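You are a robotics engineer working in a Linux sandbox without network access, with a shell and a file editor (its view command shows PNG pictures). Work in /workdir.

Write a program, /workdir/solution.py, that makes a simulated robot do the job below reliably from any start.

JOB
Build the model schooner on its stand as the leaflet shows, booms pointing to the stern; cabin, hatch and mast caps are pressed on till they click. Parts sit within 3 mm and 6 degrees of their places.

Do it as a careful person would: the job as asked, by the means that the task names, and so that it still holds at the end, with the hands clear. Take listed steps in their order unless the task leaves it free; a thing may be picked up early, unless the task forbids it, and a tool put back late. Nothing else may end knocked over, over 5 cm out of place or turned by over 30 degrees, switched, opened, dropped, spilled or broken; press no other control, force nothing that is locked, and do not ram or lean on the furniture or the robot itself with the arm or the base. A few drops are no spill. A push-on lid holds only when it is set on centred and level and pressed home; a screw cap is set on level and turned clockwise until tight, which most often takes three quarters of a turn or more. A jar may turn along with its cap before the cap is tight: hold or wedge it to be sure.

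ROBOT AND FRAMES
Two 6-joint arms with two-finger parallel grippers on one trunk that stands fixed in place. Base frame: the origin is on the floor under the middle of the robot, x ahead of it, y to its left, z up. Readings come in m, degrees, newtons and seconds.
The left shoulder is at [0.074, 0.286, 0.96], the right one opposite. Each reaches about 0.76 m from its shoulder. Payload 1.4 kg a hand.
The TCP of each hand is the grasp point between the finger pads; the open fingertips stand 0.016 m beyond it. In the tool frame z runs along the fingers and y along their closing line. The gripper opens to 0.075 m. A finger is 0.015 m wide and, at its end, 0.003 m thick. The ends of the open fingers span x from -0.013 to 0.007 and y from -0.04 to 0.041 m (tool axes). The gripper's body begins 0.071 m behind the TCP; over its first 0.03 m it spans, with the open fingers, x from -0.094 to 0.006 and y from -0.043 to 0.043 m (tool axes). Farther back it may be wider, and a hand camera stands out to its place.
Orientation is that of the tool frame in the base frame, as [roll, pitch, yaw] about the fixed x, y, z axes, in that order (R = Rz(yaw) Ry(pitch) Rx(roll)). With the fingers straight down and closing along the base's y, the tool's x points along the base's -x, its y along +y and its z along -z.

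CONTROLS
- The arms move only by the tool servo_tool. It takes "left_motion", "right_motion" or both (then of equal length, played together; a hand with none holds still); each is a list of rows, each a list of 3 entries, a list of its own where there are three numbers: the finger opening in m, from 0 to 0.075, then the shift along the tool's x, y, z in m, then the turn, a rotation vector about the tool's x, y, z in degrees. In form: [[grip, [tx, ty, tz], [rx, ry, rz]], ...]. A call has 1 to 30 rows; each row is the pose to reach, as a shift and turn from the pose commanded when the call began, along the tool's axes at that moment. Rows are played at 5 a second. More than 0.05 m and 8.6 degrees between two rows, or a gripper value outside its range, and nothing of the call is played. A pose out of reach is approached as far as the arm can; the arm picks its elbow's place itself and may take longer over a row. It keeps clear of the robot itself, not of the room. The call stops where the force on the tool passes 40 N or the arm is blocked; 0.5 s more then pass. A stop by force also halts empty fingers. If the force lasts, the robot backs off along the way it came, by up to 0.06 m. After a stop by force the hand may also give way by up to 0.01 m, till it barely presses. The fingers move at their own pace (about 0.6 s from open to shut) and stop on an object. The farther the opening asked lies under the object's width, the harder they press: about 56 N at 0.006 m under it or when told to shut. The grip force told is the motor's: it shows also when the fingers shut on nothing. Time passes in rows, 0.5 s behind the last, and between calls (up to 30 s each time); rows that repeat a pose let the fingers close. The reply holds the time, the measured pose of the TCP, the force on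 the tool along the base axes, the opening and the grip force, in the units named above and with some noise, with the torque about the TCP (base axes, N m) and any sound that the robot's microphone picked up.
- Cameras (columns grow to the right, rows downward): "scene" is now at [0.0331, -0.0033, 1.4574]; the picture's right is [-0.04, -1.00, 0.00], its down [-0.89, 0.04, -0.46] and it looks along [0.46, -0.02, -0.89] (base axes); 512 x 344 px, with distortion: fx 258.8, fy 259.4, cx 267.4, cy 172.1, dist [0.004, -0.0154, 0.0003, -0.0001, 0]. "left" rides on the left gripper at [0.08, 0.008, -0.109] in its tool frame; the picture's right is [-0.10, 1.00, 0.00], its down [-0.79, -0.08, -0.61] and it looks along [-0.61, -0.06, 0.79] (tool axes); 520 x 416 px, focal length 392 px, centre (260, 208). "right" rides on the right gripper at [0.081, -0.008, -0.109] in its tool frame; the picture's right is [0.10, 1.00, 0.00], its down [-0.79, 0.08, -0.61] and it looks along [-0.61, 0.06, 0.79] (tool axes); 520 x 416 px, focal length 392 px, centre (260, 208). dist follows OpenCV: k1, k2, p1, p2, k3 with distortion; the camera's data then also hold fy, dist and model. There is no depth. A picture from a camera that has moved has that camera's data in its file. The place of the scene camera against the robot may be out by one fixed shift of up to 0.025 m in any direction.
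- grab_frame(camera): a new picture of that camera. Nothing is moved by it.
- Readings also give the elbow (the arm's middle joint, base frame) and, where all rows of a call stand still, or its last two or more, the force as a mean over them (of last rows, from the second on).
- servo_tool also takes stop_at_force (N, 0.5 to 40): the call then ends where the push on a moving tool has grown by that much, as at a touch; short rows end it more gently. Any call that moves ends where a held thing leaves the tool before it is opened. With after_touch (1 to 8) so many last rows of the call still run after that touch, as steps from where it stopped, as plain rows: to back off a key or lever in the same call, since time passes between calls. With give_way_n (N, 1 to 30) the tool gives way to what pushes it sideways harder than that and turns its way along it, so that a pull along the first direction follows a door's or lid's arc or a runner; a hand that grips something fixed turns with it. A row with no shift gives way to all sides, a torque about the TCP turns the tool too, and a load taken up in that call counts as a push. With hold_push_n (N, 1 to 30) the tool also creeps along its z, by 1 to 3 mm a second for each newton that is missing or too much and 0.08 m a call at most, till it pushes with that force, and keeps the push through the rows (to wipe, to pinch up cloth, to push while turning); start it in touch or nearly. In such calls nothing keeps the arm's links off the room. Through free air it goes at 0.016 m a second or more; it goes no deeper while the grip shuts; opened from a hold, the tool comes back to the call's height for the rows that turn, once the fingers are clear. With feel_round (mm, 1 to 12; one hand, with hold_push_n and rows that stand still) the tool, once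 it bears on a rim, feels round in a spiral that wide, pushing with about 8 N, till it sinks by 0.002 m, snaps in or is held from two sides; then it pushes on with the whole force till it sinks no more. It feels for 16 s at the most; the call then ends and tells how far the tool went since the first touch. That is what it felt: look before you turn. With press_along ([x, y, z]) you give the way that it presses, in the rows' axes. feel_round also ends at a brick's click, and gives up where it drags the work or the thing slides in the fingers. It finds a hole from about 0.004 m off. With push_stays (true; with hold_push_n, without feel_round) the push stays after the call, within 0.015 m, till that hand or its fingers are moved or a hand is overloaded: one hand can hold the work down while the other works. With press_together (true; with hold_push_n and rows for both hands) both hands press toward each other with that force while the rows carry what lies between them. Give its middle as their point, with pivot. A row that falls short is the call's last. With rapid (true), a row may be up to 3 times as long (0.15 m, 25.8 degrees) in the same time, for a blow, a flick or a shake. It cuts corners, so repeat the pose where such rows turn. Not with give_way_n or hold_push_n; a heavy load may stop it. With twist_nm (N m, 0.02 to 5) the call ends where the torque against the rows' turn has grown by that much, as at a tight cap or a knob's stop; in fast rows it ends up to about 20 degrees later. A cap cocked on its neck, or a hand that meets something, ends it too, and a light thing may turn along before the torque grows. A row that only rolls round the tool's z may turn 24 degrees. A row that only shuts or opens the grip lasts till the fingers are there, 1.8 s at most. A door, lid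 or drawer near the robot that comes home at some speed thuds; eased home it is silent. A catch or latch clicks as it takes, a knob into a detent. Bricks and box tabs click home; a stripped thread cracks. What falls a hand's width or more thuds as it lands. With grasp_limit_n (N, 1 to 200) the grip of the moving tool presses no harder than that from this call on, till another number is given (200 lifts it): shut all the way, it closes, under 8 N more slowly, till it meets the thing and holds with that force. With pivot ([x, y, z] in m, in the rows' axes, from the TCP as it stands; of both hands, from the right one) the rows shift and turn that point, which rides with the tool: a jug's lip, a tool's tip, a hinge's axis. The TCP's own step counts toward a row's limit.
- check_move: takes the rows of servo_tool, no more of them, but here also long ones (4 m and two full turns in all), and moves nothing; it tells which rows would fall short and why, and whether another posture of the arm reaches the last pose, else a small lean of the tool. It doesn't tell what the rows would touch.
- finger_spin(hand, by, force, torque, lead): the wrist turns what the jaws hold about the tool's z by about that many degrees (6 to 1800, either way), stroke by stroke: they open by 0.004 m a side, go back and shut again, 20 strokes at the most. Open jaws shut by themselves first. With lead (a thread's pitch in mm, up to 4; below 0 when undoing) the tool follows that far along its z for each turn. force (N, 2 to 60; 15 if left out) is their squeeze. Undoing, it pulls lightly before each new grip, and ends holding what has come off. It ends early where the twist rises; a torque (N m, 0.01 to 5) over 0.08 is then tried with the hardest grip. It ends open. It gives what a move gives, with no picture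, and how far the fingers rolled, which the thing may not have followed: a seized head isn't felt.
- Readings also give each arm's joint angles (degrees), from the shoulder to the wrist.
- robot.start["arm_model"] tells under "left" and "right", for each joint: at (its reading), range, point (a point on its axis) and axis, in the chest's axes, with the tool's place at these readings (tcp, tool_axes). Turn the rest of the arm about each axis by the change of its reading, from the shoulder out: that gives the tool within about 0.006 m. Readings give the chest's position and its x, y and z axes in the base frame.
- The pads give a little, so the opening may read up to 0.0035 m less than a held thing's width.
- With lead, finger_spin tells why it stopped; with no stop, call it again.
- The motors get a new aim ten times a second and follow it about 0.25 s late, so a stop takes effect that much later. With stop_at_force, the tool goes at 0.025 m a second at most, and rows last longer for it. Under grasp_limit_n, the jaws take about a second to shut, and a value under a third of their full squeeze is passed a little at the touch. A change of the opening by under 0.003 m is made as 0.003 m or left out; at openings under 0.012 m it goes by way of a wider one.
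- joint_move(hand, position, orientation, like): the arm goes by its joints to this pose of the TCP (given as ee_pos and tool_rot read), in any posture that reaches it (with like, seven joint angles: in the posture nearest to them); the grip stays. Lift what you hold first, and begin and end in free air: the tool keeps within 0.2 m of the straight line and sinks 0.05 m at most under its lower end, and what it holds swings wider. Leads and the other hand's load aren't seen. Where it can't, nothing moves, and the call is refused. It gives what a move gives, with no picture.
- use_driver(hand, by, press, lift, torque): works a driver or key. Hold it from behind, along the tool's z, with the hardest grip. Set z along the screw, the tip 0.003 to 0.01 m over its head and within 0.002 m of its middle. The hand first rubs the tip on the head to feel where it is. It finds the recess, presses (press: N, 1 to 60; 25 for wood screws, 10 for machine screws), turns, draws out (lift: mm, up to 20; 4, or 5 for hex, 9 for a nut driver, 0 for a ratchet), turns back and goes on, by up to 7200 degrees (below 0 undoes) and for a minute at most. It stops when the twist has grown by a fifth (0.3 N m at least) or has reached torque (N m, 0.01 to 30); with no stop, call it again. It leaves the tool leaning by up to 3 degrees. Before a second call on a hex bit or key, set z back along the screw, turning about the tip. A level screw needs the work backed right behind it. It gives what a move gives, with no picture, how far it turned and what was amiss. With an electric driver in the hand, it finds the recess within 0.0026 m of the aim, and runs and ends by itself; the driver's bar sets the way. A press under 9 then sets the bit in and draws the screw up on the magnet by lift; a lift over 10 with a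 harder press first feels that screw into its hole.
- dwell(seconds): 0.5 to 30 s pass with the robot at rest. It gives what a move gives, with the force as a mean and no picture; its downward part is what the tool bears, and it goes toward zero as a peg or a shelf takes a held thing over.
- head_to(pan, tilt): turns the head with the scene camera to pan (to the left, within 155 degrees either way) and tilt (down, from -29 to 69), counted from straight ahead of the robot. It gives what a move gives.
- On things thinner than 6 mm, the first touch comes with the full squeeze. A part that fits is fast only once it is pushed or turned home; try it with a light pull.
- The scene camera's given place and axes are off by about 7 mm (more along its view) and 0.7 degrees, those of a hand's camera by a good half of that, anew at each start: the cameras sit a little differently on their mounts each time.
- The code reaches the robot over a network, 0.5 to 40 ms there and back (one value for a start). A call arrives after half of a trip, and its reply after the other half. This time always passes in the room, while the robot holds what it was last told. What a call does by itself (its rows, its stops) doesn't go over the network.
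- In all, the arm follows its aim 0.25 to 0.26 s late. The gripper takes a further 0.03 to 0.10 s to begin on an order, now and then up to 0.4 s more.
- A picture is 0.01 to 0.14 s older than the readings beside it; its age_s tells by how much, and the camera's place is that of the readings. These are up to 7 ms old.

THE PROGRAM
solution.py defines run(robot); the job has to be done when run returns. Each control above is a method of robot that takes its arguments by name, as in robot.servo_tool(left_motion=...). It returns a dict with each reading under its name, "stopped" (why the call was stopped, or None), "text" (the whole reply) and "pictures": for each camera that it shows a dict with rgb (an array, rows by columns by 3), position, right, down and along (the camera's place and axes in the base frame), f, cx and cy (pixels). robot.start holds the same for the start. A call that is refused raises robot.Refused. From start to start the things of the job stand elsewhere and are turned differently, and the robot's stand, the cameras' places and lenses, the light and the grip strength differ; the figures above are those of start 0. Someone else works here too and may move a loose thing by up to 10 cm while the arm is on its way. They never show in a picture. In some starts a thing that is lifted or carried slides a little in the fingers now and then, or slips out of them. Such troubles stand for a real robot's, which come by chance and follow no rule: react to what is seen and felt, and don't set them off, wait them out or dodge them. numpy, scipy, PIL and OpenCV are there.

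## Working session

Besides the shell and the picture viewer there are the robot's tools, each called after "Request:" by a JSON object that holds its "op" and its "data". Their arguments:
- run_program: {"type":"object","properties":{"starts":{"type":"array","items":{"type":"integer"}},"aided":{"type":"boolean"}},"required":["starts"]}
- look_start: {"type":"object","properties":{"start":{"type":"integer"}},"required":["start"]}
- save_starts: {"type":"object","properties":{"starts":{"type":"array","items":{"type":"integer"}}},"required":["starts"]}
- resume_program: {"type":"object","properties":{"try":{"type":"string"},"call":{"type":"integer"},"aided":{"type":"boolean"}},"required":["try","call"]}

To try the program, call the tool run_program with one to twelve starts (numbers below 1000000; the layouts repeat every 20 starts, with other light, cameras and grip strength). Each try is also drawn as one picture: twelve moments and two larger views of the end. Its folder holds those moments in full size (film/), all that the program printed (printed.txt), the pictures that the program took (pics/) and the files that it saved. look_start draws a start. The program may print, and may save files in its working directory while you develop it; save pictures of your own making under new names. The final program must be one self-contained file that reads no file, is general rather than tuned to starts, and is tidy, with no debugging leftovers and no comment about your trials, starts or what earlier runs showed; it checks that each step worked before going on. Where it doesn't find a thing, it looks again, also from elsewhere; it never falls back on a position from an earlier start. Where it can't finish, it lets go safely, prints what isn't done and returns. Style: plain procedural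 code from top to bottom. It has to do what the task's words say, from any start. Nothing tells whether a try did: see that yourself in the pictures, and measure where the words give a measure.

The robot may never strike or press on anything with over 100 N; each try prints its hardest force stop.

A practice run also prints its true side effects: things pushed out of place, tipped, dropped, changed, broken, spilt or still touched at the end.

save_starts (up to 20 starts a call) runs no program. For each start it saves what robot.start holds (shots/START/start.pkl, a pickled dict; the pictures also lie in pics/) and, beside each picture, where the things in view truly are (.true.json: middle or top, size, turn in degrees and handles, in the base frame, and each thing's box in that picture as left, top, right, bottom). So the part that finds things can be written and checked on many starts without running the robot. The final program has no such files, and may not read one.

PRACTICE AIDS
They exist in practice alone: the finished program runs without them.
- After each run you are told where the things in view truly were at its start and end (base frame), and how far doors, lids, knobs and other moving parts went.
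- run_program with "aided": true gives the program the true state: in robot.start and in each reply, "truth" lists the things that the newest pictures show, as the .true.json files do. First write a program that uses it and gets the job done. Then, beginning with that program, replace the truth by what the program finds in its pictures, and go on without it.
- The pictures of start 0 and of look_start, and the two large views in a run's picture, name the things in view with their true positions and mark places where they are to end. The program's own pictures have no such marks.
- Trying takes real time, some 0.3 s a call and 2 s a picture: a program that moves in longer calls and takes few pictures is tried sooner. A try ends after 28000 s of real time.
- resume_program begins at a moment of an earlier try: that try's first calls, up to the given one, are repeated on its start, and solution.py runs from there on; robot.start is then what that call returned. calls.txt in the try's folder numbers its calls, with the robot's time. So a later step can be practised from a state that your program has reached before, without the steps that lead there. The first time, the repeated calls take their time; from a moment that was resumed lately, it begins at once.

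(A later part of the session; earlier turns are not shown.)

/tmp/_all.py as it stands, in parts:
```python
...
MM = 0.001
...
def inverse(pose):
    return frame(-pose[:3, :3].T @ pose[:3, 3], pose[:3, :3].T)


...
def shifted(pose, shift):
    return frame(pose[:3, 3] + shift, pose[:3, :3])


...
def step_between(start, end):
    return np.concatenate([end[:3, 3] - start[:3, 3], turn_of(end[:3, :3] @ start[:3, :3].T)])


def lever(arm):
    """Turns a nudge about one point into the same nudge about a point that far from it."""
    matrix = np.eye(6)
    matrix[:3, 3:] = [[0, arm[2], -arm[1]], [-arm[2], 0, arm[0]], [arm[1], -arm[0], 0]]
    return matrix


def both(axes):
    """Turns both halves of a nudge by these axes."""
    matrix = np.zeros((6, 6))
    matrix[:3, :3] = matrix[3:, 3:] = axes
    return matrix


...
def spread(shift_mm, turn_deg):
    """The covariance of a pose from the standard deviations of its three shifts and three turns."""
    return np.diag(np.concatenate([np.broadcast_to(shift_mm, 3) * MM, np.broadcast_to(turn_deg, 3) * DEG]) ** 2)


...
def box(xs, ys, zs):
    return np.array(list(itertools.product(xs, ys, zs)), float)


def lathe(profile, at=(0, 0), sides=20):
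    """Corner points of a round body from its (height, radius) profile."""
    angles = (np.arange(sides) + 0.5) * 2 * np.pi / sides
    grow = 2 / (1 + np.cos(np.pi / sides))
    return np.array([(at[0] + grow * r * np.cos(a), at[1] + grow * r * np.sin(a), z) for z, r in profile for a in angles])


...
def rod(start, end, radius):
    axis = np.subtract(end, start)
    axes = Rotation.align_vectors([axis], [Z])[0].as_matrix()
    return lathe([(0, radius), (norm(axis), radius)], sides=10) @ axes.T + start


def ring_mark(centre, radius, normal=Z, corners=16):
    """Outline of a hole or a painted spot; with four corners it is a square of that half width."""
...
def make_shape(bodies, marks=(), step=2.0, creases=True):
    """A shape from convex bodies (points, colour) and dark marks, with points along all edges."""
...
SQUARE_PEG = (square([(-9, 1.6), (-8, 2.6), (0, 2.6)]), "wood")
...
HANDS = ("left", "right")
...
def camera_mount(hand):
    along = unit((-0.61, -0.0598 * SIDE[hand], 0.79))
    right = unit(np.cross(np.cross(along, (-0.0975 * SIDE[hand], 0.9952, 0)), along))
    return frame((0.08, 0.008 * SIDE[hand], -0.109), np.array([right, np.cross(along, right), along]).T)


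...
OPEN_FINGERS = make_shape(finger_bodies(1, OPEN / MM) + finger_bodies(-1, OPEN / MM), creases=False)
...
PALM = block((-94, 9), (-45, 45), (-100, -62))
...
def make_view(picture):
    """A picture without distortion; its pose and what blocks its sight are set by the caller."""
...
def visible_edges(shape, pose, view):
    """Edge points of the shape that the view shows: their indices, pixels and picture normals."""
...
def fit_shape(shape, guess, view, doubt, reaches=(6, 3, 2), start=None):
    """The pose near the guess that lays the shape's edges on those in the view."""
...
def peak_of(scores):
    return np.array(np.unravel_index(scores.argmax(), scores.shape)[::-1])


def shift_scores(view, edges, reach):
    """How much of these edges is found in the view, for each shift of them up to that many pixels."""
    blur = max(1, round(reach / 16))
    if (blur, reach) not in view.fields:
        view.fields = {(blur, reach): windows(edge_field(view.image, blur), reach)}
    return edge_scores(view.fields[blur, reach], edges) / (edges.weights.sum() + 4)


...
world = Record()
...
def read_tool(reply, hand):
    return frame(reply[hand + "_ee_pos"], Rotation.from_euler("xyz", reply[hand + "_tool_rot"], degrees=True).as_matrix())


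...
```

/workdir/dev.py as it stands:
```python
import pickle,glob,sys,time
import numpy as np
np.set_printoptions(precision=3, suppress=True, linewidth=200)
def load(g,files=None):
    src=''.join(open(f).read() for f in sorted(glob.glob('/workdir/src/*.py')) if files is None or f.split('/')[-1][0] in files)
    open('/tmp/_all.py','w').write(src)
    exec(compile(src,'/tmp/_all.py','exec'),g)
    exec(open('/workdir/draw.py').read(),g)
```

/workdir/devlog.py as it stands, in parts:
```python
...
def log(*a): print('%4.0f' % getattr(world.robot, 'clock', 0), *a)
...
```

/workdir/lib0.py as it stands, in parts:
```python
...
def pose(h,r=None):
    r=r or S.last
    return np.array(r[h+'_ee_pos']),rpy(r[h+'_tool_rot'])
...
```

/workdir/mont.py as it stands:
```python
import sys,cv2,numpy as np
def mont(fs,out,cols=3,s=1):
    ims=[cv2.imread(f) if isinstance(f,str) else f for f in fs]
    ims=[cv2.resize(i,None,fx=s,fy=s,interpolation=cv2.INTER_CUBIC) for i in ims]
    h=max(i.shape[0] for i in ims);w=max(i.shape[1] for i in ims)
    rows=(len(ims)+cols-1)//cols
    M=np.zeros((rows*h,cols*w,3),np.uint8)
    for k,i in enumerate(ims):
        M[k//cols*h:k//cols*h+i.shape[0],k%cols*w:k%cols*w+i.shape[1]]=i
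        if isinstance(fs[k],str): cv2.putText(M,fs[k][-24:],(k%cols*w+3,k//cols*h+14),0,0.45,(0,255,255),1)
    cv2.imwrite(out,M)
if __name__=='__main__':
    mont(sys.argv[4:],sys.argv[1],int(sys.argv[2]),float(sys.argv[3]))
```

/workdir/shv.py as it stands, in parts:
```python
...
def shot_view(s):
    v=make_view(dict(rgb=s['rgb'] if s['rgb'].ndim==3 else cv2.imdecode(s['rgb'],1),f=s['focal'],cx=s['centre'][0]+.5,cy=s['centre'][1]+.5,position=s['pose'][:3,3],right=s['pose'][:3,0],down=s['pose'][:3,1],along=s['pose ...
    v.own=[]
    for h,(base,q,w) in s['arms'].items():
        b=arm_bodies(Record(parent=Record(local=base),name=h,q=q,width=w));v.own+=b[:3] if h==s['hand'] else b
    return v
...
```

View /workdir/v/a.png

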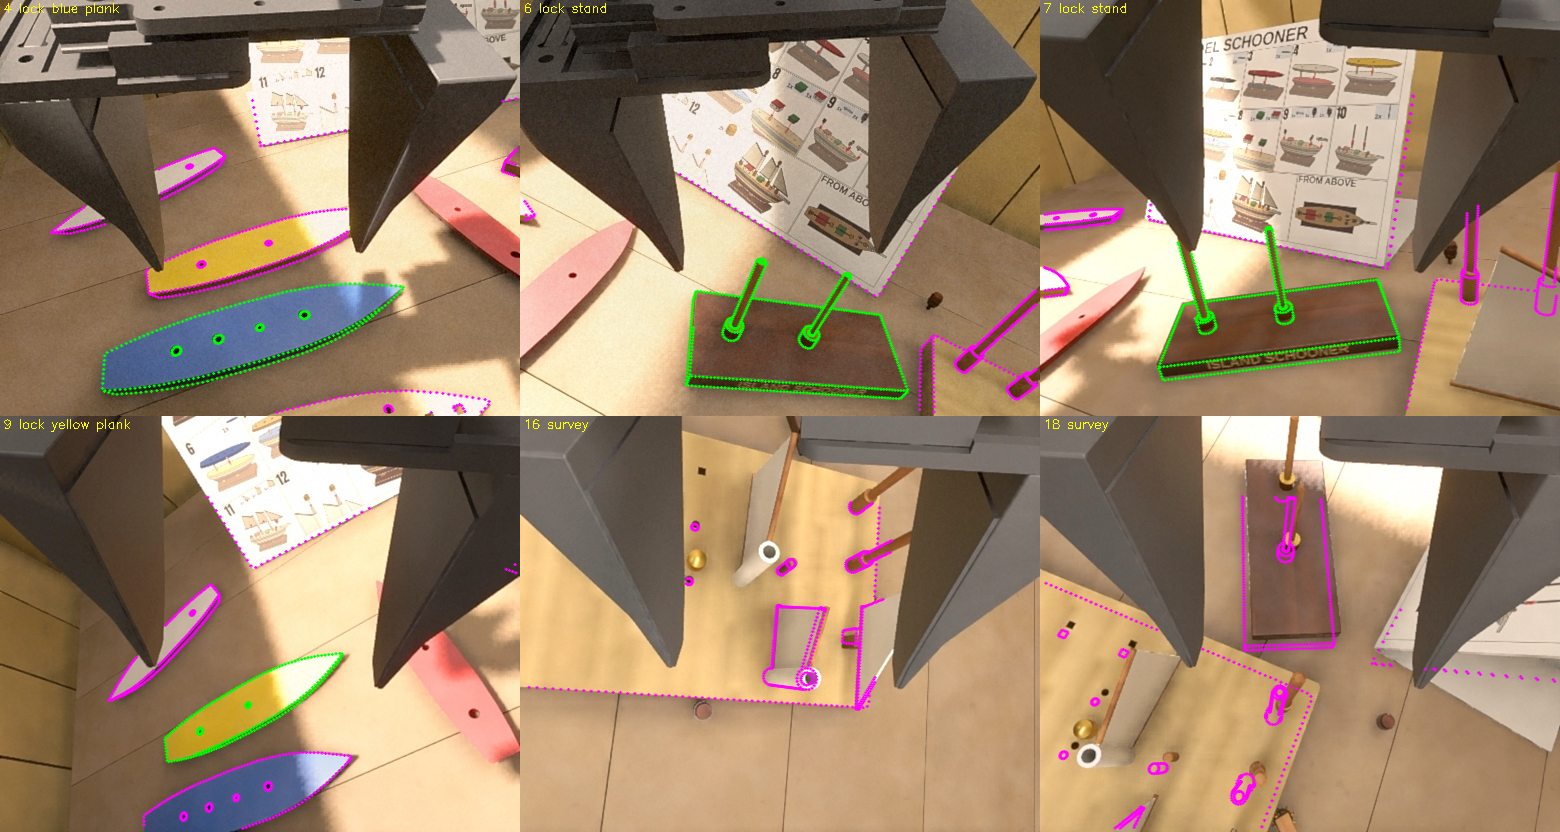

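```bash
cd /workdir && export OMP_NUM_THREADS=1 OPENBLAS_NUM_THREADS=1; cat > t60.py <<'E'
from shv import *
def mount_fit(v,hand):
    v.pose=camera_mount(hand);tool=np.eye(4);v.blockers=[(PALM,tool)]
    L=lever(-v.pose[:3,3]);doubt=L@spread((3,3,4),.4)@L.T
    shift = peak_of(shift_scores(v, visible_edges(OPEN_FINGERS, tool, v), 30)) - 30
    start = shifted(tool, v.pose[:3, :2] @ shift * 0.14 / v.focal)
    fit = fit_shape(OPEN_FINGERS, tool, v, doubt, (10, 6, 3, 2, 2), start)
    return fit,step_between(v.pose,inverse(fit.pose)@v.pose)*(1e3,1e3,1e3,57,57,57),shift
if __name__=='__main__':
  np.set_printoptions(precision=1)
  for r,h in [(141,'left'),(142,'left'),(143,'right'),(147,'left'),(156,'right'),(149,'right'),(140,'left')]:
    S=[s for s in pickle.load(open(f'runs/015_start{r}/shots.pkl','rb')) if s['hand']==h and s['arms'][h][2]>.0745][:5]
    W=pickle.load(open(f'runs/015_start{r}/world.pkl','rb'))
    print(r,h,'filter',step_between(camera_mount(h),W['arms'][h][2])*(1e3,1e3,1e3,57,57,57))
    for s in S:
        f,d,sh=mount_fit(shot_view(s),h);print('   ',s['n'],round(f.support,2),d,sh)
E
python t60.py
```

```text
141 left filter [-9.7 -3.7  7.2 -0.1  0.4 -0.3]
    4 0.39 [-1.8  0.4  0.9  0.  -0.3 -0.2] [-4 -7]
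    5 0.32 [-2.6  0.7  0.5  0.1 -0.  -0.1] [-4 -8]
    6 0.39 [-1.6  0.6  0.4  0.  -0.3 -0.2] [-4 -5]
    10 0.39 [-2.3  0.4  1.5  0.1 -0.2 -0.2] [-4 -7]
    11 0.42 [-2.7  0.1  1.9  0.  -0.2 -0.2] [-3 -8]
142 left filter [12.7 -1.5 -2.9  0.2 -0.   0.3]
    4 0.37 [ 9.8 -4.6  3.8  0.2  0.5 -0.4] [15 30]
    5 0.36 [7.1 0.2 7.8 0.2 0.5 0.2] [ 3 30]
    6 0.38 [ 8.8 -4.8  6.9  0.6  0.4 -0.6] [16 30]
    10 0.37 [ 7.9 -4.9  8.3  0.7  0.4 -0.5] [16 30]
    11 0.32 [ 8.1 -5.8  6.7  0.2  0.4 -0.6] [16 30]
143 right filter [-9.2  0.4  8.1 -0.1  0.1  0. ]
    7 0.45 [-3.  -2.2  0.6  0.1 -0.1  0.1] [10 -9]
    8 0.42 [-2.7 -2.2  0.7 -0.  -0.2  0.3] [ 9 -9]
    9 0.43 [-2.9 -2.3  1.  -0.1 -0.2  0.2] [  9 -10]
    16 0.43 [-2.4 -2.6 -0.2  0.  -0.2  0.2] [  9 -10]
    17 0.43 [-1.9 -2.8  0.3 -0.2 -0.3  0.3] [  9 -10]
147 left filter [-7.8 -0.   5.8  0.2 -0.1 -0.1]
    4 0.45 [-2.7  2.9  1.7 -0.  -0.1 -0. ] [-11  -6]
    5 0.44 [-2.4  2.9  1.4 -0.  -0.2 -0. ] [-11  -5]
    6 0.43 [-1.7  3.2  0.3 -0.1 -0.2 -0.1] [-11  -6]
    10 0.42 [-1.7  3.2  0.8  0.  -0.3 -0.1] [-11  -5]
    11 0.44 [-2.4  2.8  1.8  0.1 -0.2 -0.2] [-11  -6]
156 right filter [-3.6 -2.2  4.6  0.1 -0.1  0.2]
    7 0.64 [-3.1 -1.7  4.9  0.2  0.   0.2] [11 -5]
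    8 0.72 [-3.2 -2.   4.8  0.1  0.1  0.2] [11 -3]
    9 0.74 [-3.  -1.6  4.8  0.2  0.   0.3] [ 7 -5]
    16 0.75 [-3.1 -1.8  4.7  0.2  0.1  0.2] [ 7 -4]
    17 0.69 [-3.1 -1.5  4.7  0.2  0.1  0.3] [11 -4]
149 right filter [-1.5 -2.4  0.5 -0.1 -0.2 -1.2]
    7 0.48 [ 3.  -2.5 -5.7  0.3 -0.1 -0.1] [ 2 -1]
    8 0.56 [-6.2  1.6  8.1 -0.2  0.2 -0.4] [-11 -13]
    9 0.67 [-6.2  2.1  8.5  0.   0.2 -0.3] [-10 -13]
    16 0.42 [ 0.1 -0.9 -0.3  0.1 -0.3 -0.2] [ 3 -1]
    17 0.42 [-0.1 -0.5  0.3  0.  -0.3 -0. ] [2 0]
140 left filter [ 1.  -2.  -3.6 -0.1  0.4  0. ]
    4 0.76 [ 1.3 -2.2 -3.  -0.1  0.1 -0. ] [5 1]
    5 0.77 [ 1.3 -2.1 -3.  -0.1  0.1  0. ] [5 1]
    6 0.73 [ 1.4 -1.9 -2.9 -0.   0.   0. ] [5 1]
    10 0.69 [ 1.2 -2.1 -3.1 -0.1  0.2 -0. ] [6 1]
    11 0.7 [ 1.3 -2.2 -3.  -0.1  0.1 -0. ] [6 1]
```

```bash
cd /workdir && export OMP_NUM_THREADS=1 OPENBLAS_NUM_THREADS=1; cat > t61.py <<'E'
from shv import *
def mount_fit(v,hand):
    v.pose=camera_mount(hand);tool=np.eye(4);v.blockers=[(PALM,tool)]
    L=lever(-v.pose[:3,3])@both(v.pose[:3,:3]);doubt=L@spread((4,4,8),.4)@L.T
    fits=[]
    for d in np.arange(-20,21,4)*MM:
        start=shifted(tool,v.pose[:3,2]*d)
        shift = peak_of(shift_scores(v, visible_edges(OPEN_FINGERS, start, v), 48)) - 48
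        start = shifted(start, v.pose[:3, :2] @ shift * 0.13 / v.focal)
        fits.append(fit_shape(OPEN_FINGERS, tool, v, doubt, (10, 6, 3, 2, 2), start))
    fit=max(fits,key=lambda f:f.support)
    d=step_between(v.pose,inverse(fit.pose)@v.pose)
    return fit,both(v.pose[:3,:3].T)@d*(1e3,1e3,1e3,57,57,57)
if __name__=='__main__':
  np.set_printoptions(precision=1);A=[]
  for r in (140,141,142,143,147,148,149,152,154,156,157,159):
   S0=pickle.load(open(f'runs/015_start{r}/shots.pkl','rb'));st=pickle.load(open(f'runs/015_start{r}/log.pkl','rb'))[0]['reply']
   for h in HANDS:
    S=[s for s in S0 if s['hand']==h and s['arms'][h][2]>.0745][:3]
    W=pickle.load(open(f'runs/015_start{r}/world.pkl','rb'))
    given=inverse(read_tool(st,h))@make_view(st['pictures'][h]).pose
    t=time.time();R=[mount_fit(shot_view(s),h) for s in S];A.append(np.median([d for f,d in R],0))
    print(r,h[0],'given',step_between(camera_mount(h),given)[:3]*1e3,'filter',camera_mount(h)[:3,:3].T@step_between(camera_mount(h),W['arms'][h][2])[:3]*1e3,*[f'{f.support:.2f} {d[:3]}' for f,d in R],round(time.time()-t,1))
  print(np.mean(A,0),np.std(A,0))
E
python t61.py
```

```text
140 l given [-1.1 -0.9 -0.3] filter [-2.   1.6 -3.4] 0.76 [-2.4  1.  -3. ] 0.77 [-2.3  1.  -3.1] 0.73 [-2.   0.8 -3. ] 0.6
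140 r given [-1.7 -0.7  0.1] filter [-3.3 -2.6 -1.1] 0.75 [-2.8 -2.8 -0.5] 0.75 [-3.  -2.9 -0.5] 0.74 [-3.1 -2.9 -0.8] 0.5
141 l given [-1.1 -1.1 -0.1] filter [-2.8  3.5 11.8] 0.71 [-2.2  1.  12.8] 0.61 [-1.9  1.1 12.7] 0.69 [-1.9  1.  12.6] 0.5
141 r given [-1.7 -0.8 -0.2] filter [-3.2  0.7  4.1] 0.64 [-3.1  1.   4.1] 0.72 [-3.1  0.9  4.4] 0.72 [-3.   1.1  4.5] 0.5
142 l given [-1.3 -0.8 -0.3] filter [-2.7 -8.1 -9.9] 0.78 [-4.3 -9.7 -9. ] 0.73 [-3.6 -9.7 -9.1] 0.76 [-4.4 -9.8 -9. ] 0.5
142 r given [-1.7 -0.6 -0. ] filter [-0.8 -1.9 -6.4] 0.69 [-0.7 -2.1 -6. ] 0.76 [-1.1 -1.9 -6.1] 0.75 [-0.5 -2.  -6.1] 0.5
143 l given [-0.7 -0.7 -0. ] filter [-0.2  4.   1.3] 0.77 [-1.   3.9  1.3] 0.68 [-1.   3.9  1.3] 0.76 [-1.   3.9  1.3] 0.6
143 r given [-1.8 -1.1 -0.1] filter [-0.5  2.3 12. ] 0.70 [ 0.4  1.3 12.8] 0.67 [ 0.1  1.3 12.9] 0.69 [ 0.3  1.3 12.7] 0.5
147 l given [-1.3 -1.  -0.5] filter [0.7 2.6 9.3] 0.70 [ 0.5  0.7 10.8] 0.70 [ 0.4  0.9 10.7] 0.71 [ 0.7  0.6 11. ] 0.5
147 r given [-1.8 -0.8  0.3] filter [ 1.1 -2.   0.6] 0.58 [ 2.2 -1.4  0.4] 0.71 [ 1.3 -1.7  0.6] 0.66 [ 1.6 -1.5  0.9] 0.5
148 l given [-1.  -1.3 -0.5] filter [ 0.7 -1.6 -7. ] 0.68 [-0.2 -1.4 -7.1] 0.73 [ 0.2 -1.6 -6.7] 0.72 [ 0.1 -1.3 -6.7] 0.5
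148 r given [-2.  -0.8  0.2] filter [-3.5 -0.9  5.3] 0.65 [-3.3 -0.7  5.4] 0.74 [-2.9 -1.2  5.7] 0.75 [-3.  -1.1  5.3] 0.5
149 l given [-1.3 -1.1 -0.4] filter [-0.2  1.5 -8. ] 0.70 [-1.   1.3 -7.3] 0.66 [-1.3  1.5 -7.7] 0.72 [-0.6  1.3 -7.2] 0.5
149 r given [-1.9 -0.8 -0.4] filter [-2.6  0.7  1.2] 0.65 [ 2.  -0.1 10.9] 0.65 [ 1.2 -0.2 10.5] 0.67 [ 1.6 -0.1 10.6] 0.5
152 l given [-1.3 -1.2 -0.6] filter [-3.2 -3.2 -2.8] 0.73 [-3.5 -3.1 -2.4] 0.72 [-2.8 -2.9 -2.7] 0.76 [-3.6 -2.9 -2.5] 0.5
152 r given [-1.7 -0.8  0.3] filter [ 1.2 -2.3  0.9] 0.76 [ 1.8 -2.1  1.1] 0.77 [ 1.3 -2.2  0.8] 0.77 [ 1.9 -2.2  1. ] 0.5
154 l given [-1.3 -0.9 -0.2] filter [-4.2 -2.8 -6.1] 0.77 [-4.8 -2.6 -5.8] 0.76 [-4.4 -2.7 -5.7] 0.78 [-4.4 -2.7 -6. ] 0.5
154 r given [-2.8 -0.8  1.5] filter [ 3.2 -3.7 -9.2] 0.73 [ 2.3 -3.6 -9.2] 0.73 [ 2.3 -3.5 -9.1] 0.73 [ 2.4 -3.6 -9.1] 0.5
156 l given [-1.2 -1.1 -0.3] filter [-0.5  2.2  1.7] 0.65 [-0.8  2.3  2.5] 0.70 [-0.7  2.2  2.4] 0.66 [-0.7  2.2  2.1] 0.5
156 r given [-1.9 -1.2  0. ] filter [-2.5 -0.2  5.7] 0.64 [-2.  -0.7  5.7] 0.72 [-2.3 -0.6  5.7] 0.73 [-2.  -0.7  5.6] 0.5
157 l given [-1.4 -0.7 -0.5] filter [ 0.4 -3.5 -0.6] 0.70 [ 0.6 -3.8 -0.4] 0.75 [ 0.5 -3.8 -0.5] 0.75 [ 0.7 -3.9 -0.5] 0.5
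157 r given [-1.8 -0.8 -0. ] filter [-0.8 -0.  -2.8] 0.72 [-0.8  0.1 -2.8] 0.77 [-1.4  0.  -2.7] 0.73 [-1.  -0.  -2.7] 0.5
159 l given [-1.  -0.8 -0.4] filter [-2.9 -0.1  3.9] 0.74 [-2.8 -0.1  4.1] 0.72 [-2.7 -0.1  4.4] 0.70 [-2.7 -0.1  4.2] 0.5
159 r given [-1.7 -0.8  0.3] filter [ 2.5 -3.3  3.1] 0.61 [ 1.7 -2.8  3.4] 0.71 [ 1.9 -3.2  3.5] 0.74 [ 1.7 -3.   3.2] 0.5
[-1.  -1.1  0.9  0.2  0.   0. ] [2.  2.7 6.5 0.2 0.2 0.2]
```

```bash
cd /workdir && export OMP_NUM_THREADS=1 OPENBLAS_NUM_THREADS=1; grep -n "mast\|gaff" runs/015_start159/printed.txt | tail -42 | cut -c1-150
```

```text
774:1754   #300 right mast 0.70/0.86/94 s0 deck 0.58/0.68/62 s8 n7 err [4 2 0]
777:1762   slipped mast 1.04 1.11 [-0.4 -0.4 -0.   0.6 -0.9 -3.4]
778:1762   #301 check mast 0.82/1.11/81 s0 deck 0.55/0.81/84 s1 n16 bad hatch err [4 2 0]
779:1762   slipped mast 1.0 1.07 [-0.1  0.6 -0.7 -0.9 -0.1 -1.8]
780:1762   #302 check mast 0.82/1.07/139 s0 deck 0.59/0.75/77 s6 n10 err [2 3 0]
781:1762   seat mast [ 0.4 -0.5 -0.1  0.1  1.1 -1.7] true [3.4 2.  0.1] yaw 78 tilt 0
782:1762 FITTED main mast
783:1762 mast right legs 1 value 3.1 width 7.5 tilt 15 to [430.4 -44.7 837.7]
784:1775   #303 hover mast 0.82/1.08/69 s1 n6 bad leafle err [3 2 0]
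785:1778   #304 hover mast 0.81/1.04/69 s1 n6 bad leafle err [3 2 0]
789:1789   #305 lifted mast 0.73/0.71/56 s1 n6 bad leafle err [4 1 0]
790:1794   #306 over mast 0.76/0.88/93 s1 deck 0.62/0.81/115 s5 n14 bad white  err [ 4  3 -1]
792:1801   #307 left mast 0.80/1.08/85 s5 deck 0.31/0.51/38 s1 n17 err [3 3 0]
796:1807   #308 left mast 0.79/1.08/84 s0 deck 0.32/0.54/38 s1 n17 err [3 2 0]
797:1807   #309 right mast 0.74/0.85/93 s1 deck 0.67/0.79/109 s4 n14 bad white  err [3 2 0]
801:1814   #310 left mast 0.64/0.94/84 s1 deck 0.34/0.55/38 s0 n17 err [4 3 0]
802:1814   #311 right mast 0.74/0.86/93 s0 deck 0.66/0.82/108 s6 n14 bad white  err [4 3 0]
806:1821   #312 left mast 0.77/1.07/85 s0 deck 0.36/0.58/38 s0 n17 err [3 3 0]
807:1821   #313 right mast 0.73/0.84/93 s0 deck 0.65/0.76/109 s7 n14 bad white  err [3 3 0]
811:1826   #314 left mast 0.83/1.12/67 s0 deck 0.38/0.50/38 s1 n17 err [3 2 0]
812:1826   #315 right mast 0.72/0.83/82 s0 deck 0.66/0.78/108 s2 n14 bad white  err [3 2 0]
816:1835   #316 check mast 0.74/1.04/120 s2 deck 0.32/0.51/38 s1 n17 err [ 5  0 -1]
817:1835   slipped mast 1.05 1.13 [-0.   0.2 -0.4  0.8  0.2  1.9]
818:1835   #317 check mast 0.83/1.13/118 s1 deck 0.64/0.79/131 s10 n14 bad white  err [3 3 0]
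819:1835   seat mast [-0.2 -0.3  0.5  0.  -0.5  4.8] true [2.3 2.6 0.1] yaw 31 tilt 0
820:1835 FITTED foremast
821:1835 large gaff right legs 1 value 3.7 width 13.7 tilt 45 to [438.8  29.9 864. ]
827:1870   #321 over large  0.49/0.75/82 s1 mast unseen n2 err [4 2 2]
829:1875   slipped large gaff 0.8 0.91 [-0.2  0.9  1.  -0.6 -0.   1.1]
830:1875   #322 left large  0.61/0.91/152 s2 mast 0.82/1.13/101 s1 n8 err [3 2 2]
834:1880   slipped large gaff 0.7 0.78 [ 0.7  0.1 -0.7 -0.3 -3.4 -0.2]
835:1880   #323 left large  0.57/0.88/154 s2 mast 0.79/1.10/101 s1 n8 err [7 3 4]
836:1880   #324 right large  0.51/0.78/78 s3 mast unseen n2 err [7 3 4]
840:1886   slipped large gaff 0.57 0.87 [ 0.2  0.7  0.1 -0.4  2.8  0.8]
841:1886   #325 left large  0.57/0.87/153 s3 mast 0.80/1.11/101 s0 n8 err [3 3 2]
842:1886   #326 right large  0.43/0.69/83 s14 mast unseen n2 err [3 3 2]
845:1889   slipped large gaff 0.8 0.86 [-0.2  0.5  0.  -0.6  0.   0.3]
846:1889   #327 left large  0.55/0.86/154 s1 mast 0.80/1.11/101 s0 n8 err [3 3 1]
847:1889   #328 right large  0.47/0.73/82 s11 mast unseen n2 err [3 3 1]
852:1895   slipped large gaff 0.77 0.87 [-0.1  0.9 -0.1 -0.7  0.3  0.7]
853:1895   #329 left large  0.56/0.87/150 s1 mast BAD 0.20/0.50/99 s1 n8 bad mast err [3 3 2]
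854:1895   #330 right large  0.46/0.72/82 s12 mast BAD 0.30/0.27/16 s4 n4 bad mast err [3 3 2]
```

```bash
cd /workdir && export OMP_NUM_THREADS=1 OPENBLAS_NUM_THREADS=1; sed -n 821,860p runs/015_start159/printed.txt | grep -v "#3\|slipped" | cut -c1-150; python shv.py 1.4 2 015_start159 322 329
```

```text
1835 large gaff right legs 1 value 3.7 width 13.7 tilt 45 to [438.8  29.9 864. ]
1861   grip miss [ 0.7 -0.9  0.2]
1862   width 12.5 of 13.7 moved [-0.2  0.6 -0.2]
1875   seen [-6.8  4.6  9.8]
1878   run in 6.2 3.3
1880   run in 2.0 5.6
1880   seen [-3.1 -0.9  6. ]
1884   run in 1.3 3.6
1886   run in 1.1 6.0
1886   seen [-0.  -1.1  6. ]
1889   run in 0.4 6.6
1889   seen [-0.6 -0.   7. ]
1893   peck 0 0 [ 2.3  2.9 -1.1]
1895   peck 0 2.5 [ 3.7  5.7 -1.5]
1895   seen [ 6.   2.  -0.7]
1900   run in 1.4 6.1
LIMIT
END clock 1900.3 pics 330 calls 984 real 4386 cpu 351 fitted 12
......................................................................................................................................................
```

View /workdir/v/a.png

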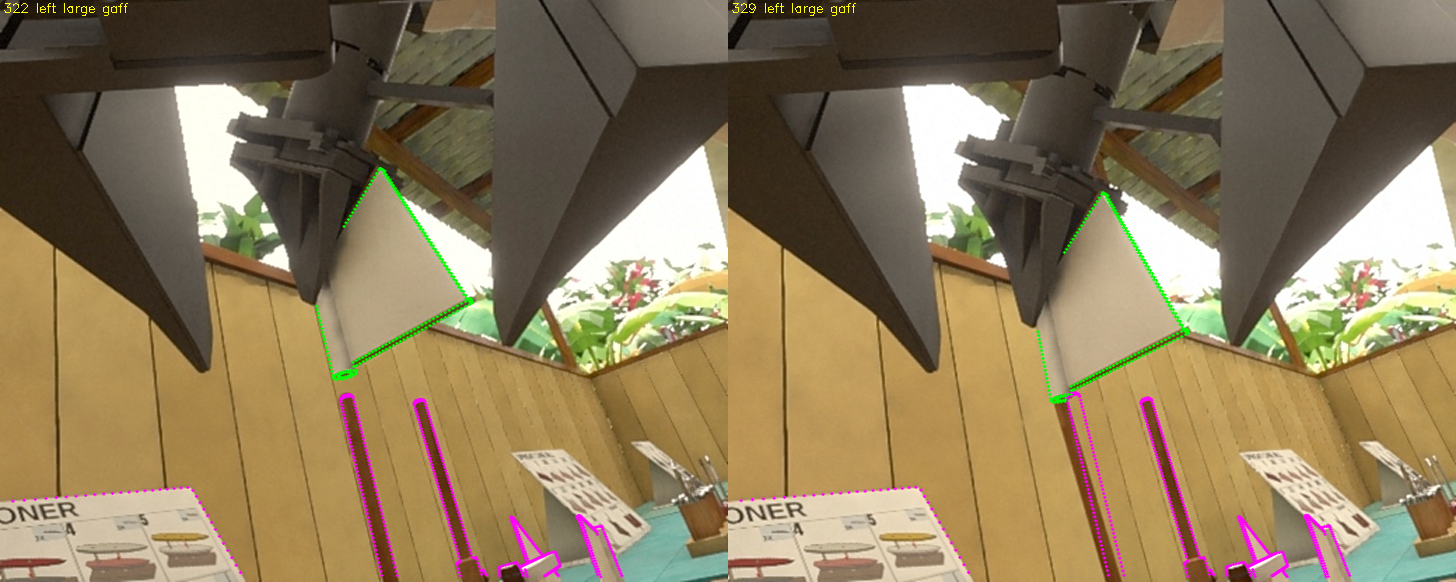

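```bash
cd /workdir && export OMP_NUM_THREADS=1 OPENBLAS_NUM_THREADS=1; python shv.py 3.2 3 015_start159 327:80 328:80 319:80; cat bun2.py
```

```text
"""per-picture bundle over logged shots: global shape parameters, free pose for each rigid group"""
import sys;sys.argv,ARG=sys.argv[:1],sys.argv[1:]
from shv import *
import shv;globals().update({k:v for k,v in vars(shv).items() if not k.startswith('__')})
from scipy.spatial import cKDTree
import re,os
def oval(x,y,z,rx,ry,c,n=Z):
    p,n=ring_mark((0,0,0),1,n,c);return p*(rx,ry,1)+(x,y,z),n
def B_plank(name):
    u,t,th,col,holes=PLANKS[name]
    def f(p):
        b=np.r_[p[6:10],1,p[10:15]]
        out=[(s+a*l,side*w*bm/2,z) for a,w in zip(STATIONS,b) for side in(-1,1) for (s,l,bm),z in((p[:3],0),(p[3:6],th))]
        return make_shape([(np.array(out),col)],[oval(p[15+3*k],h[1],th,p[16+3*k],p[17+3*k],h[3]) for k,h in enumerate(holes)],step=4)
    return f,[*u,*t,*BEAMS[:4],*BEAMS[5:]]+[v for h in holes for v in(h[0],h[2],h[2])],[2]*6+[.03]*9+[.01,1,1,.01,1,1]+[1]*(3*len(holes)-6)
def B_stand(p):
    x0,x1,W,H,cr,ch,r1,r2,top,c,sp,cx=p
    return make_shape([(box((x0,x1),(-W,W),(0,H)),'a')]+[(lathe([(H,cr),(ch,cr)],(x,0)),'b') for x in(sp,0)]+[(lathe([(ch,r),(top-c,r),(top,r-cx)],(x,0)),'c') for x,r in((sp,r1),(0,r2))],step=3)
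M={n:B_plank(n) for n in PLANKS};M['stand']=(B_stand,[-105.5,93.5,41.8,14.8,7.6,27,3.8,2.75,107.8,2.3,-72,1.4],[2]*10+[.01,1])
def B_house(p,ports=()):
    L,W,H,l,w,h,hr=p
    return make_shape([(box((-l/2,l/2),(-w/2,w/2),(0,h)),'a'),(box((-L/2,L/2),(-W/2,W/2),(h,H)),'b' if ports else 'a')],[ring_mark((x,s*w/2,8.5),2.4,s*Y) for x in ports for s in(1,-1)]+[ring_mark((0,0,0),hr,-Z)])
M['cabin']=(lambda p:B_house(p,(-8,8)),[37.8,33.5,17.8,35.8,31.7,15.3,3.7],[.02,1,1,1,1,1,1]);M['hatch']=(B_house,[27.5,31.3,12.8,25.5,29.5,11,2.9],[1,.02,1,1,1,1,1])
P={k:np.array(m[1],float) for k,m in M.items()};P0={k:v.copy() for k,v in P.items()}
shots=[]
for d in sorted(glob.glob('runs/015_*')):
    S=pickle.load(open(d+'/shots.pkl','rb'));last={}
    for s in S:
        if s['hand']=='scene' or s['what'].startswith('insp'):continue
        if s['hand'] in last and norm(step_between(last[s['hand']],s['pose'])[:3])<.03:continue
        last[s['hand']]=s['pose'];s['run']=d;shots.append(s)
print(len(shots));level=KEEL_LEVEL
def groups(s):
    st=[p for n,p,_ in s['things'] if n=='stand'];G=[];ship=[]
    for i,(n,p,_) in enumerate(s['things']):
        if n not in M:continue
        if st and (n=='stand' or n in PLANKS and norm(step_between(st[0]@frame(Z*SEATS[n][2][2]*MM),p)[:3])<.001): ship.append((i,n))
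        else: G.append(Record(members=[(i,n)],pose=p,guess=p,ship=False))
    if ship: G.append(Record(members=ship,pose=st[0],guess=st[0],ship=True))
    return [g for g in G if norm(g.pose[:3,3]-s['pose'][:3,3])<.4]
for it in range(3):
    SH={k:M[k][0](P[k]) for k in M};off={};n=1;D={}
    for k in M:
        off[k]=n;n+=len(P[k]);sh=SH[k];D[k]=[]
        for i in range(len(P[k])):
            e=.0008 if M[k][2][i]==.03 else .03
            q=P[k].copy();q[i]+=e;s2=M[k][0](q);key=lambda s:np.hstack([s.points/MM,3*(s.first+s.second)])
            j=cKDTree(key(s2)).query(key(sh))[1];d=s2.points[j]-sh.points;d-=(d*sh.tangents).sum(1)[:,None]*sh.tangents
            d[np.linalg.norm(d,axis=1)>.08*MM]=0;D[k].append(d/e)
        D[k]=np.array(D[k])
    H=np.zeros((n,n));g=np.zeros(n);sup={k:[] for k in M}
    for s in shots:
        v=shot_view(s);s.setdefault('G',None);s['G']=s['G'] or groups(s)
        for G in s['G']:
            data=[]
            for i,k in G.members:
                loc=frame(Z*(SEATS[k][2][2]-KEEL_LEVEL+level)*MM) if G.ship and k!='stand' else np.eye(4)
                v.blockers=v.own+[(SHAPES[a],p) for j,(a,p,_) in enumerate(s['things']) if j!=i]
                e=visible_edges(SH[k],G.pose@loc,v)
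                if e.weights.sum()>8:data.append((k,loc,e,*edge_candidates(v,e,5 if it==0 else 3)))
            if sum(d[2].weights.sum() for d in data)<40:continue
            pr=np.linalg.inv(spread(3,1.5))
            for width in ((3,2,1.4,1,1) if it==0 else (1.2,.9,.8)):
                J=[];r=[];w=[];K=[]
                for k,loc,e,pl,st in data:
                    pts=carry(loc,SH[k].points[e.index]);gaps=pl-((project(v,carry(G.pose,pts))-e.pixels)*e.normals).sum(1)[:,None]
                    votes=st/(1+(gaps/width)**2)**2;pick=votes.argmax(1);rows=np.arange(len(pick))
                    j=edge_slopes(v,G.pose,pts,e.normals);J.append(j);r.append(gaps[rows,pick]);w.append(votes[rows,pick]*e.weights)
                    kk=np.zeros((len(pick),n));kk[:,off[k]:off[k]+len(P[k])]=((D[k][:,e.index]@G.pose[:3,:3].T)*j[:,:3]).sum(2).T
                    if loc[2,3]: kk[:,0]=j[:,:3]@G.pose[:3,2]*MM
                    K.append(kk)
                ws=w;J,r,w,K=map(np.concatenate,(J,r,w,K))
                A=J.T@(J*w[:,None])+pr;b=J.T@(w*r)+pr@step_between(G.pose,G.guess);G.pose=nudged(G.pose,np.linalg.solve(A,b))
            for d,ww in zip(data,ws): sup[d[0]].append(ww.sum()/d[2].weights.sum())
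            B=J.T@(K*w[:,None]);H+=K.T@(K*w[:,None])-B.T@np.linalg.solve(A,B);g+=K.T@(w*r)-B.T@np.linalg.solve(A,b)
    H/=30;g/=30;H[0,0]+=1
    for k in M:
        ix=off[k]+np.arange(len(P[k]));w=1/np.array(M[k][2])**2;H[ix,ix]+=w;g[ix]+=w*(P0[k]-P[k])
    x=np.linalg.solve(H,g)*1.5;level+=x[0]
    for k in M: P[k]+=x[off[k]:off[k]+len(P[k])]
    print(it,'level',round(level,2),{k[:4]:round(np.mean(v),3) for k,v in sup.items()},flush=True)
for k in M: print(k,P[k].round(3).tolist())
```

View /workdir/v/a.png

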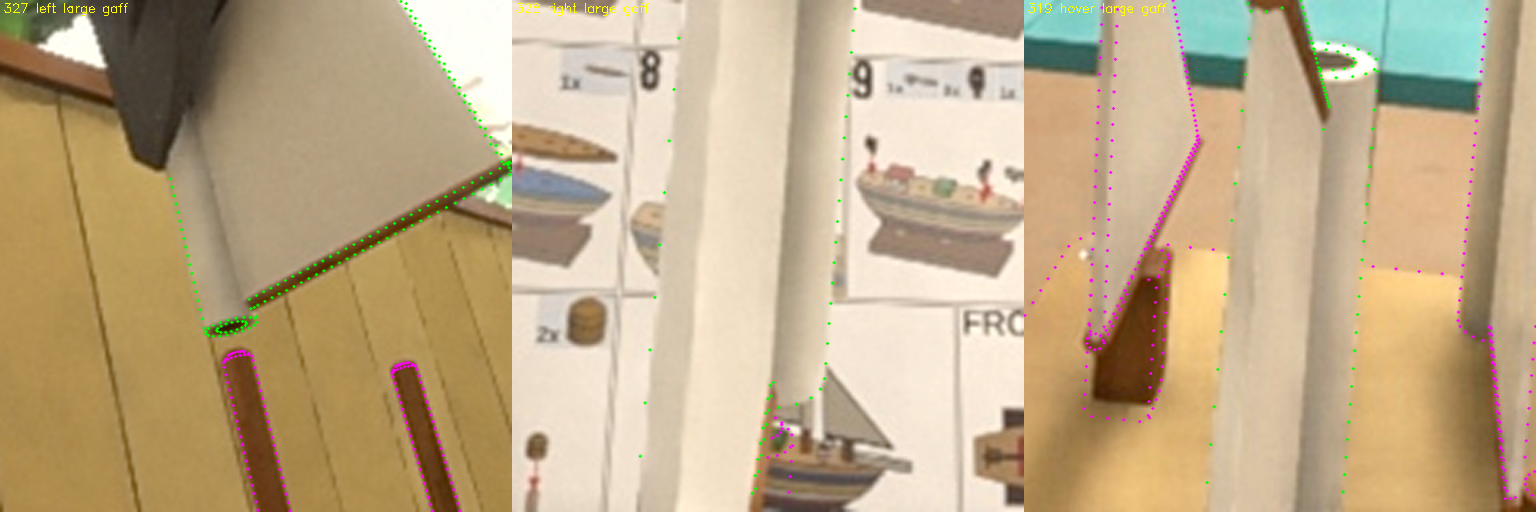

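```bash
cd /workdir && export OMP_NUM_THREADS=1 OPENBLAS_NUM_THREADS=1; python - <<'E'
s=open('bun2.py').read()
new='''
def cl(c,t): return np.array([(x,y,z) for x,z in c for y in(-t,t)]),'cloth'
def B_gaff(p):
    r,H,boom,peak,height,t,bz,br,bl,gz,gr,gx,gh,hr,bz2=p
    return make_shape([(lathe([(0,r),(H,r)]),'cloth'),cl([(-5,bz),(-boom,bz2),(-peak,height),(-5,gz)],t),(rod((-6,0,bz),(-bl,0,bz2),br),'wood'),(rod((-6,0,gz),(-gx,0,gh),gr),'wood')],[ring_mark((0,0,H),hr),ring_mark((0,0,0),hr,-Z)],step=2.5)
def B_jib(p):
    a,b,H,x0,x1,xt,zt,t,bx0,bx1,bz,br=p
    return make_shape([(box((-a,a),(-b,b),(0,H)),'wood'),SQUARE_PEG,cl([(x0,24.9),(x1,24.9),(xt,zt)],t),(rod((bx0,0,bz),(bx1,0,bz),br),'wood')],step=2.5)
def B_mast(p):
    R,C,r,T,c,cx=p
    return make_shape([(lathe([(0,R),(C,R)]),'wood'),(lathe([(-21,2.7),(-19.5,3.75),(0,3.75)]),'wood'),(lathe([(C,r),(T-c,r),(T,r-cx)]),'wood')])
M={'large gaff':(B_gaff,[6.85,77.6,88,65.3,103.8,1.1,3.4,1.3,89,72.4,1.85,65.3,103.8,4,3.4],[1,1]+[1]*6+[.1]+[1]*6),
 'small gaff':(B_gaff,[6.85,77.6,58,43,94.8,1.1,3.4,1.3,59,72.4,1.85,43,94.8,4,3.4],[1,.1]+[1]*13),
 'jib':(B_jib,[5.4,5.4,25,-23.3,59,-29.3,112,1.1,-24,59.5,24,1.3],[1]*9+[.1,1,1]),
 'mast':(B_mast,[6.25,26.3,3.75,127.7,1.4,1.35],[1,1,1,.02,1,1])}
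'''
s=s.replace("P={k:np.array",new+"P={k:np.array",1).replace(" or s['what'].startswith('insp')","").replace("<.4]","<.33]")
open('bun3.py','w').write(s)
E
nohup python bun3.py > v/bun3.txt 2>&1 &
sleep 2; python wmap.py 015
```

```text
(no output)
```

View /workdir/v/a.png

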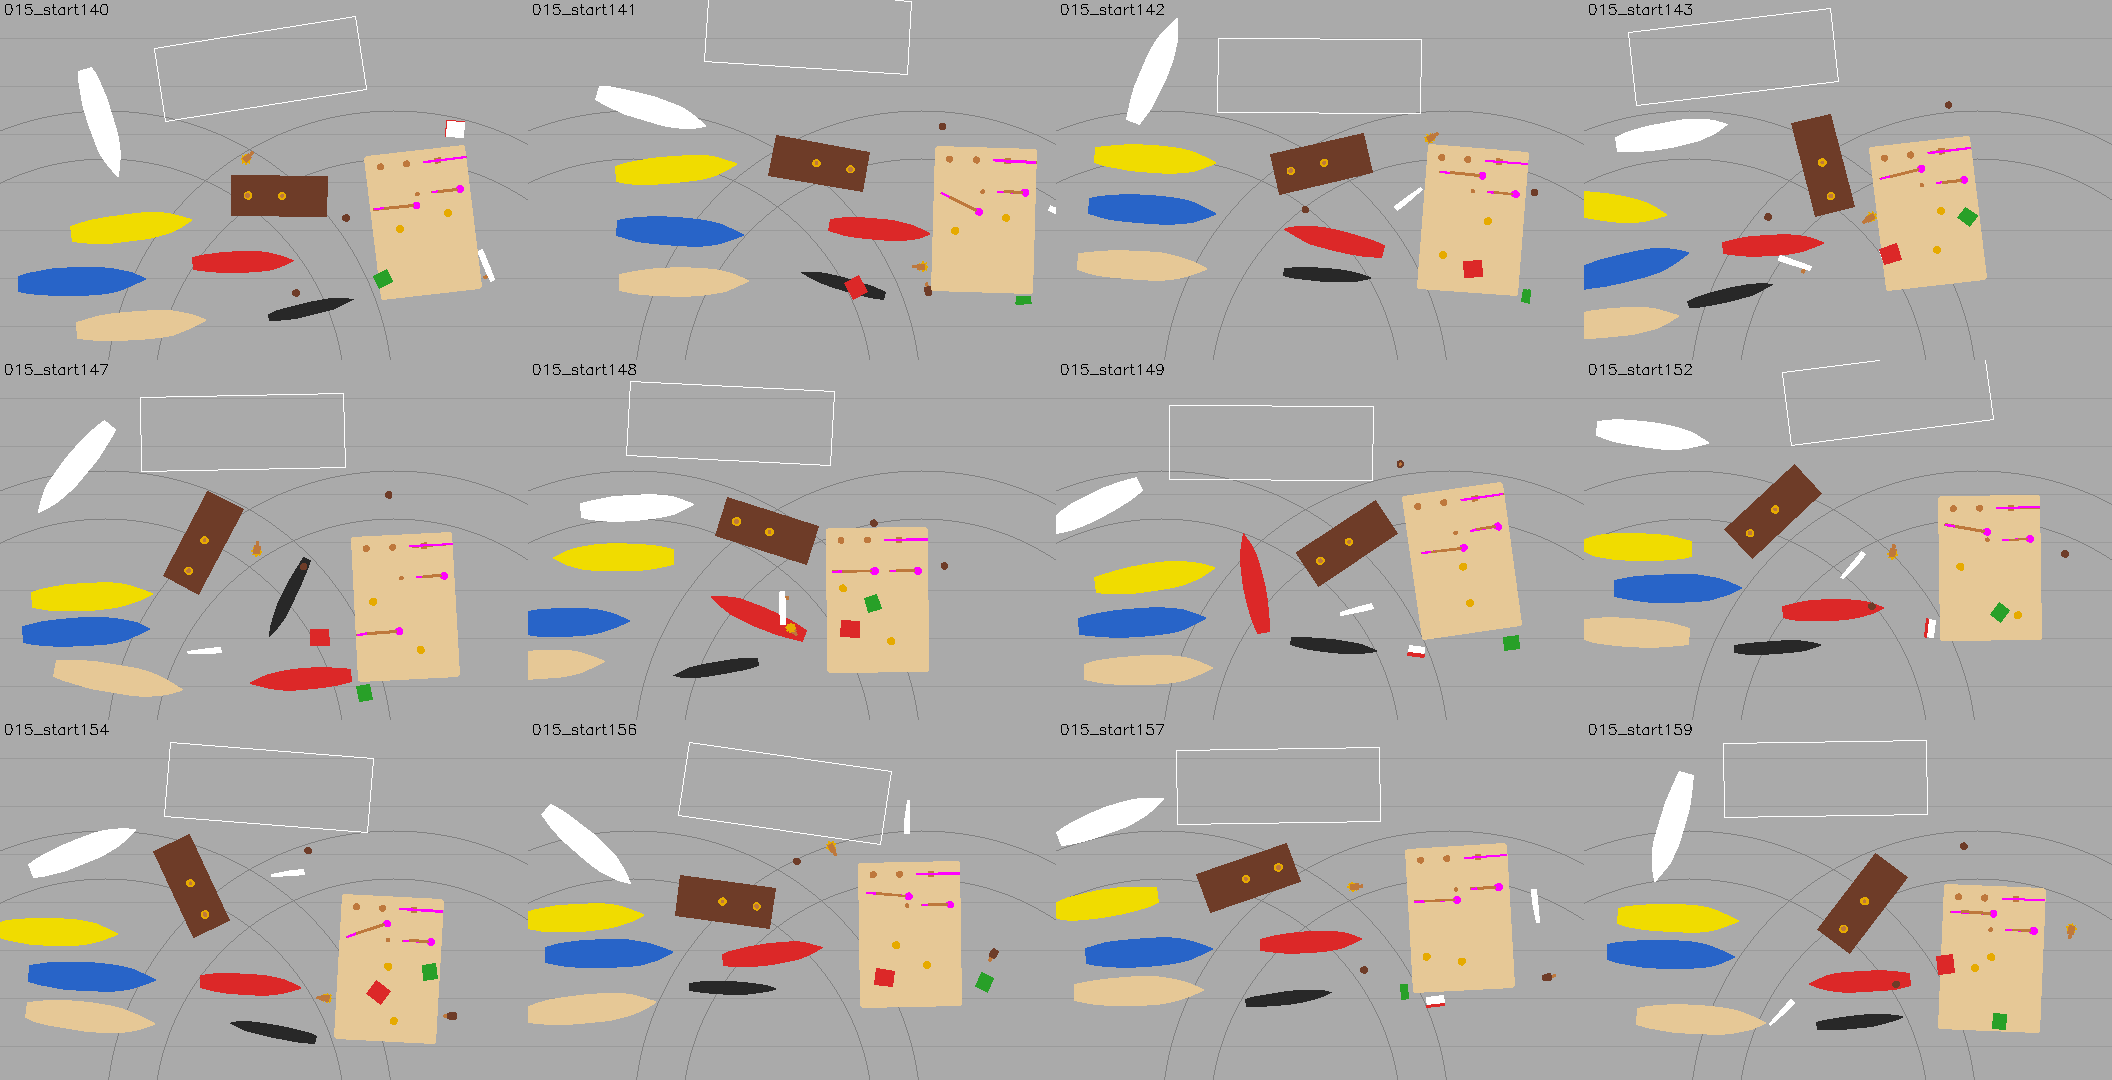

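```bash
cd /workdir && cat v/bun3.txt; grep -n -A16 "mast right legs" runs/015_start142/printed.txt | cut -c1-140 | head -30; grep -h "dragged" runs/015_*/printed.txt | cut -c1-80 | head -12;  grep -h "  put \[" runs/015_*/printed.txt | sed 's/.*put//' | tr -d '[]' | awk '{printf "%s ", $3}'
```

```text
1506
0 level 27.0 {'larg': np.float64(0.603), 'smal': np.float64(0.575), 'jib': np.float64(0.532), 'mast': np.float64(0.683)}
1 level 27.0 {'larg': np.float64(0.593), 'smal': np.float64(0.572), 'jib': np.float64(0.545), 'mast': np.float64(0.67)}
2 level 27.0 {'larg': np.float64(0.596), 'smal': np.float64(0.56), 'jib': np.float64(0.549), 'mast': np.float64(0.672)}
large gaff [6.826, 77.582, 87.99, 65.316, 103.781, 0.971, 3.542, 1.131, 89.0, 72.559, 1.892, 65.229, 103.803, 4.016, 3.436]
small gaff [6.821, 77.603, 57.85, 42.982, 94.802, 1.021, 3.381, 0.822, 59.143, 72.458, 1.94, 42.967, 94.874, 4.039, 3.208]
jib [5.472, 5.33, 25.036, -23.411, 58.928, -29.298, 111.973, 1.11, -23.94, 59.501, 23.091, 1.127]
mast [6.272, 26.509, 3.783, 127.7, 1.458, 1.355]
616:1412 mast right legs 1 value 6.1 width 7.5 tilt 71 to [538.4 -60.1 747. ]
617-1432   slipped mast 1.15 1.2 [-0.8  1.1  0.   0.   0.  -2.5]
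618-1432   #225 hover mast 0.87/1.20/142 s0 n5 err [14 12 -1]
619-1434   #226 hover mast 0.87/1.20/141 s1 n5 err [15 12 -1]
620-1437   grip miss [ 0.2 -0.3  0.6]
621-1438   width 6.2 of 7.5 moved [-0.2  0.5 -0.6]
622-1441   #227 lifted mast 0.82/0.98/91 s1 n5 err [14 13  0]
623-1447   slipped mast 0.62 0.8 [  2.1   0.1 -12.7   1.7   5.7   1.1]
624-1447   #228 over mast 0.52/0.80/98 s7 n3 bad leafle err [ 14  11 -12]
625-1455   put [-0.7  2.8  9.2  0.9 -0.4  0.6]
626-1460   #229 put down mast 0.57/0.94/142 s2 n3 bad leafle err [11 13  0]
627-Trouble: there is no way to move the helm
628-1460 TROUBLE
629-1467   #230 touch helm unseen n5 bad leafle err [15 14  0]
630-1475   touched [ 1.1 -0.7 -1.1]
631-1479   dragged [ 34.9 -43.4 -13.8] [ 42.4 -42.4   0. ]
632-Trouble: there is no way to move the helm
 820   dragged [ 89.3 -36.7  -2.1] [ 83.1 -34.4   0. ]
 753   dragged [-12.6  28.8  -0.9] [-11.5  27.7   0. ]
 780   dragged [-1.9 63.8 -0.4] [ 0. 60.  0.]
 808   dragged [-24.8  22.7  -1.8] [-21.2  21.2   0. ]
 837   dragged [12.4 27.5  0. ] [11.5 27.7  0. ]
 866   dragged [  1.8 -88.8   0.1] [ -0. -90.   0.]
 894   dragged [-0.4 29.7 -1.3] [ 0. 30.  0.]
 922   dragged [-3.9 32.4 -0.6] [ 0. 30.  0.]
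 950   dragged [-0.1 29.5 -0.1] [ 0. 30.  0.]
 981   dragged [ 10.4 -30.5  -0.3] [ 11.5 -27.7   0. ]
1009   dragged [-1.7 30.6 -0.9] [ 0. 30.  0.]
1479   dragged [ 34.9 -43.4 -13.8] [ 42.4 -42.4   0. ]
0.3 -0.3 -0.4 0.3 6.8 0.4 1.1 9.2 -0. 0.6 0.3 0.4 -1.1 0.5 0.3 0. -1.7 -0.1 -0.7 0.8 -1. 0. -0.7 3.2 0.1 -0.2 1.5 0. 1.3 0.9 -0.4 0.7 0.5 0.4 -0.2 3.2 0.4 -0.3 0.9 1.5 36.1 0. 1.1 -0.1 -0.4 -1.2 
```

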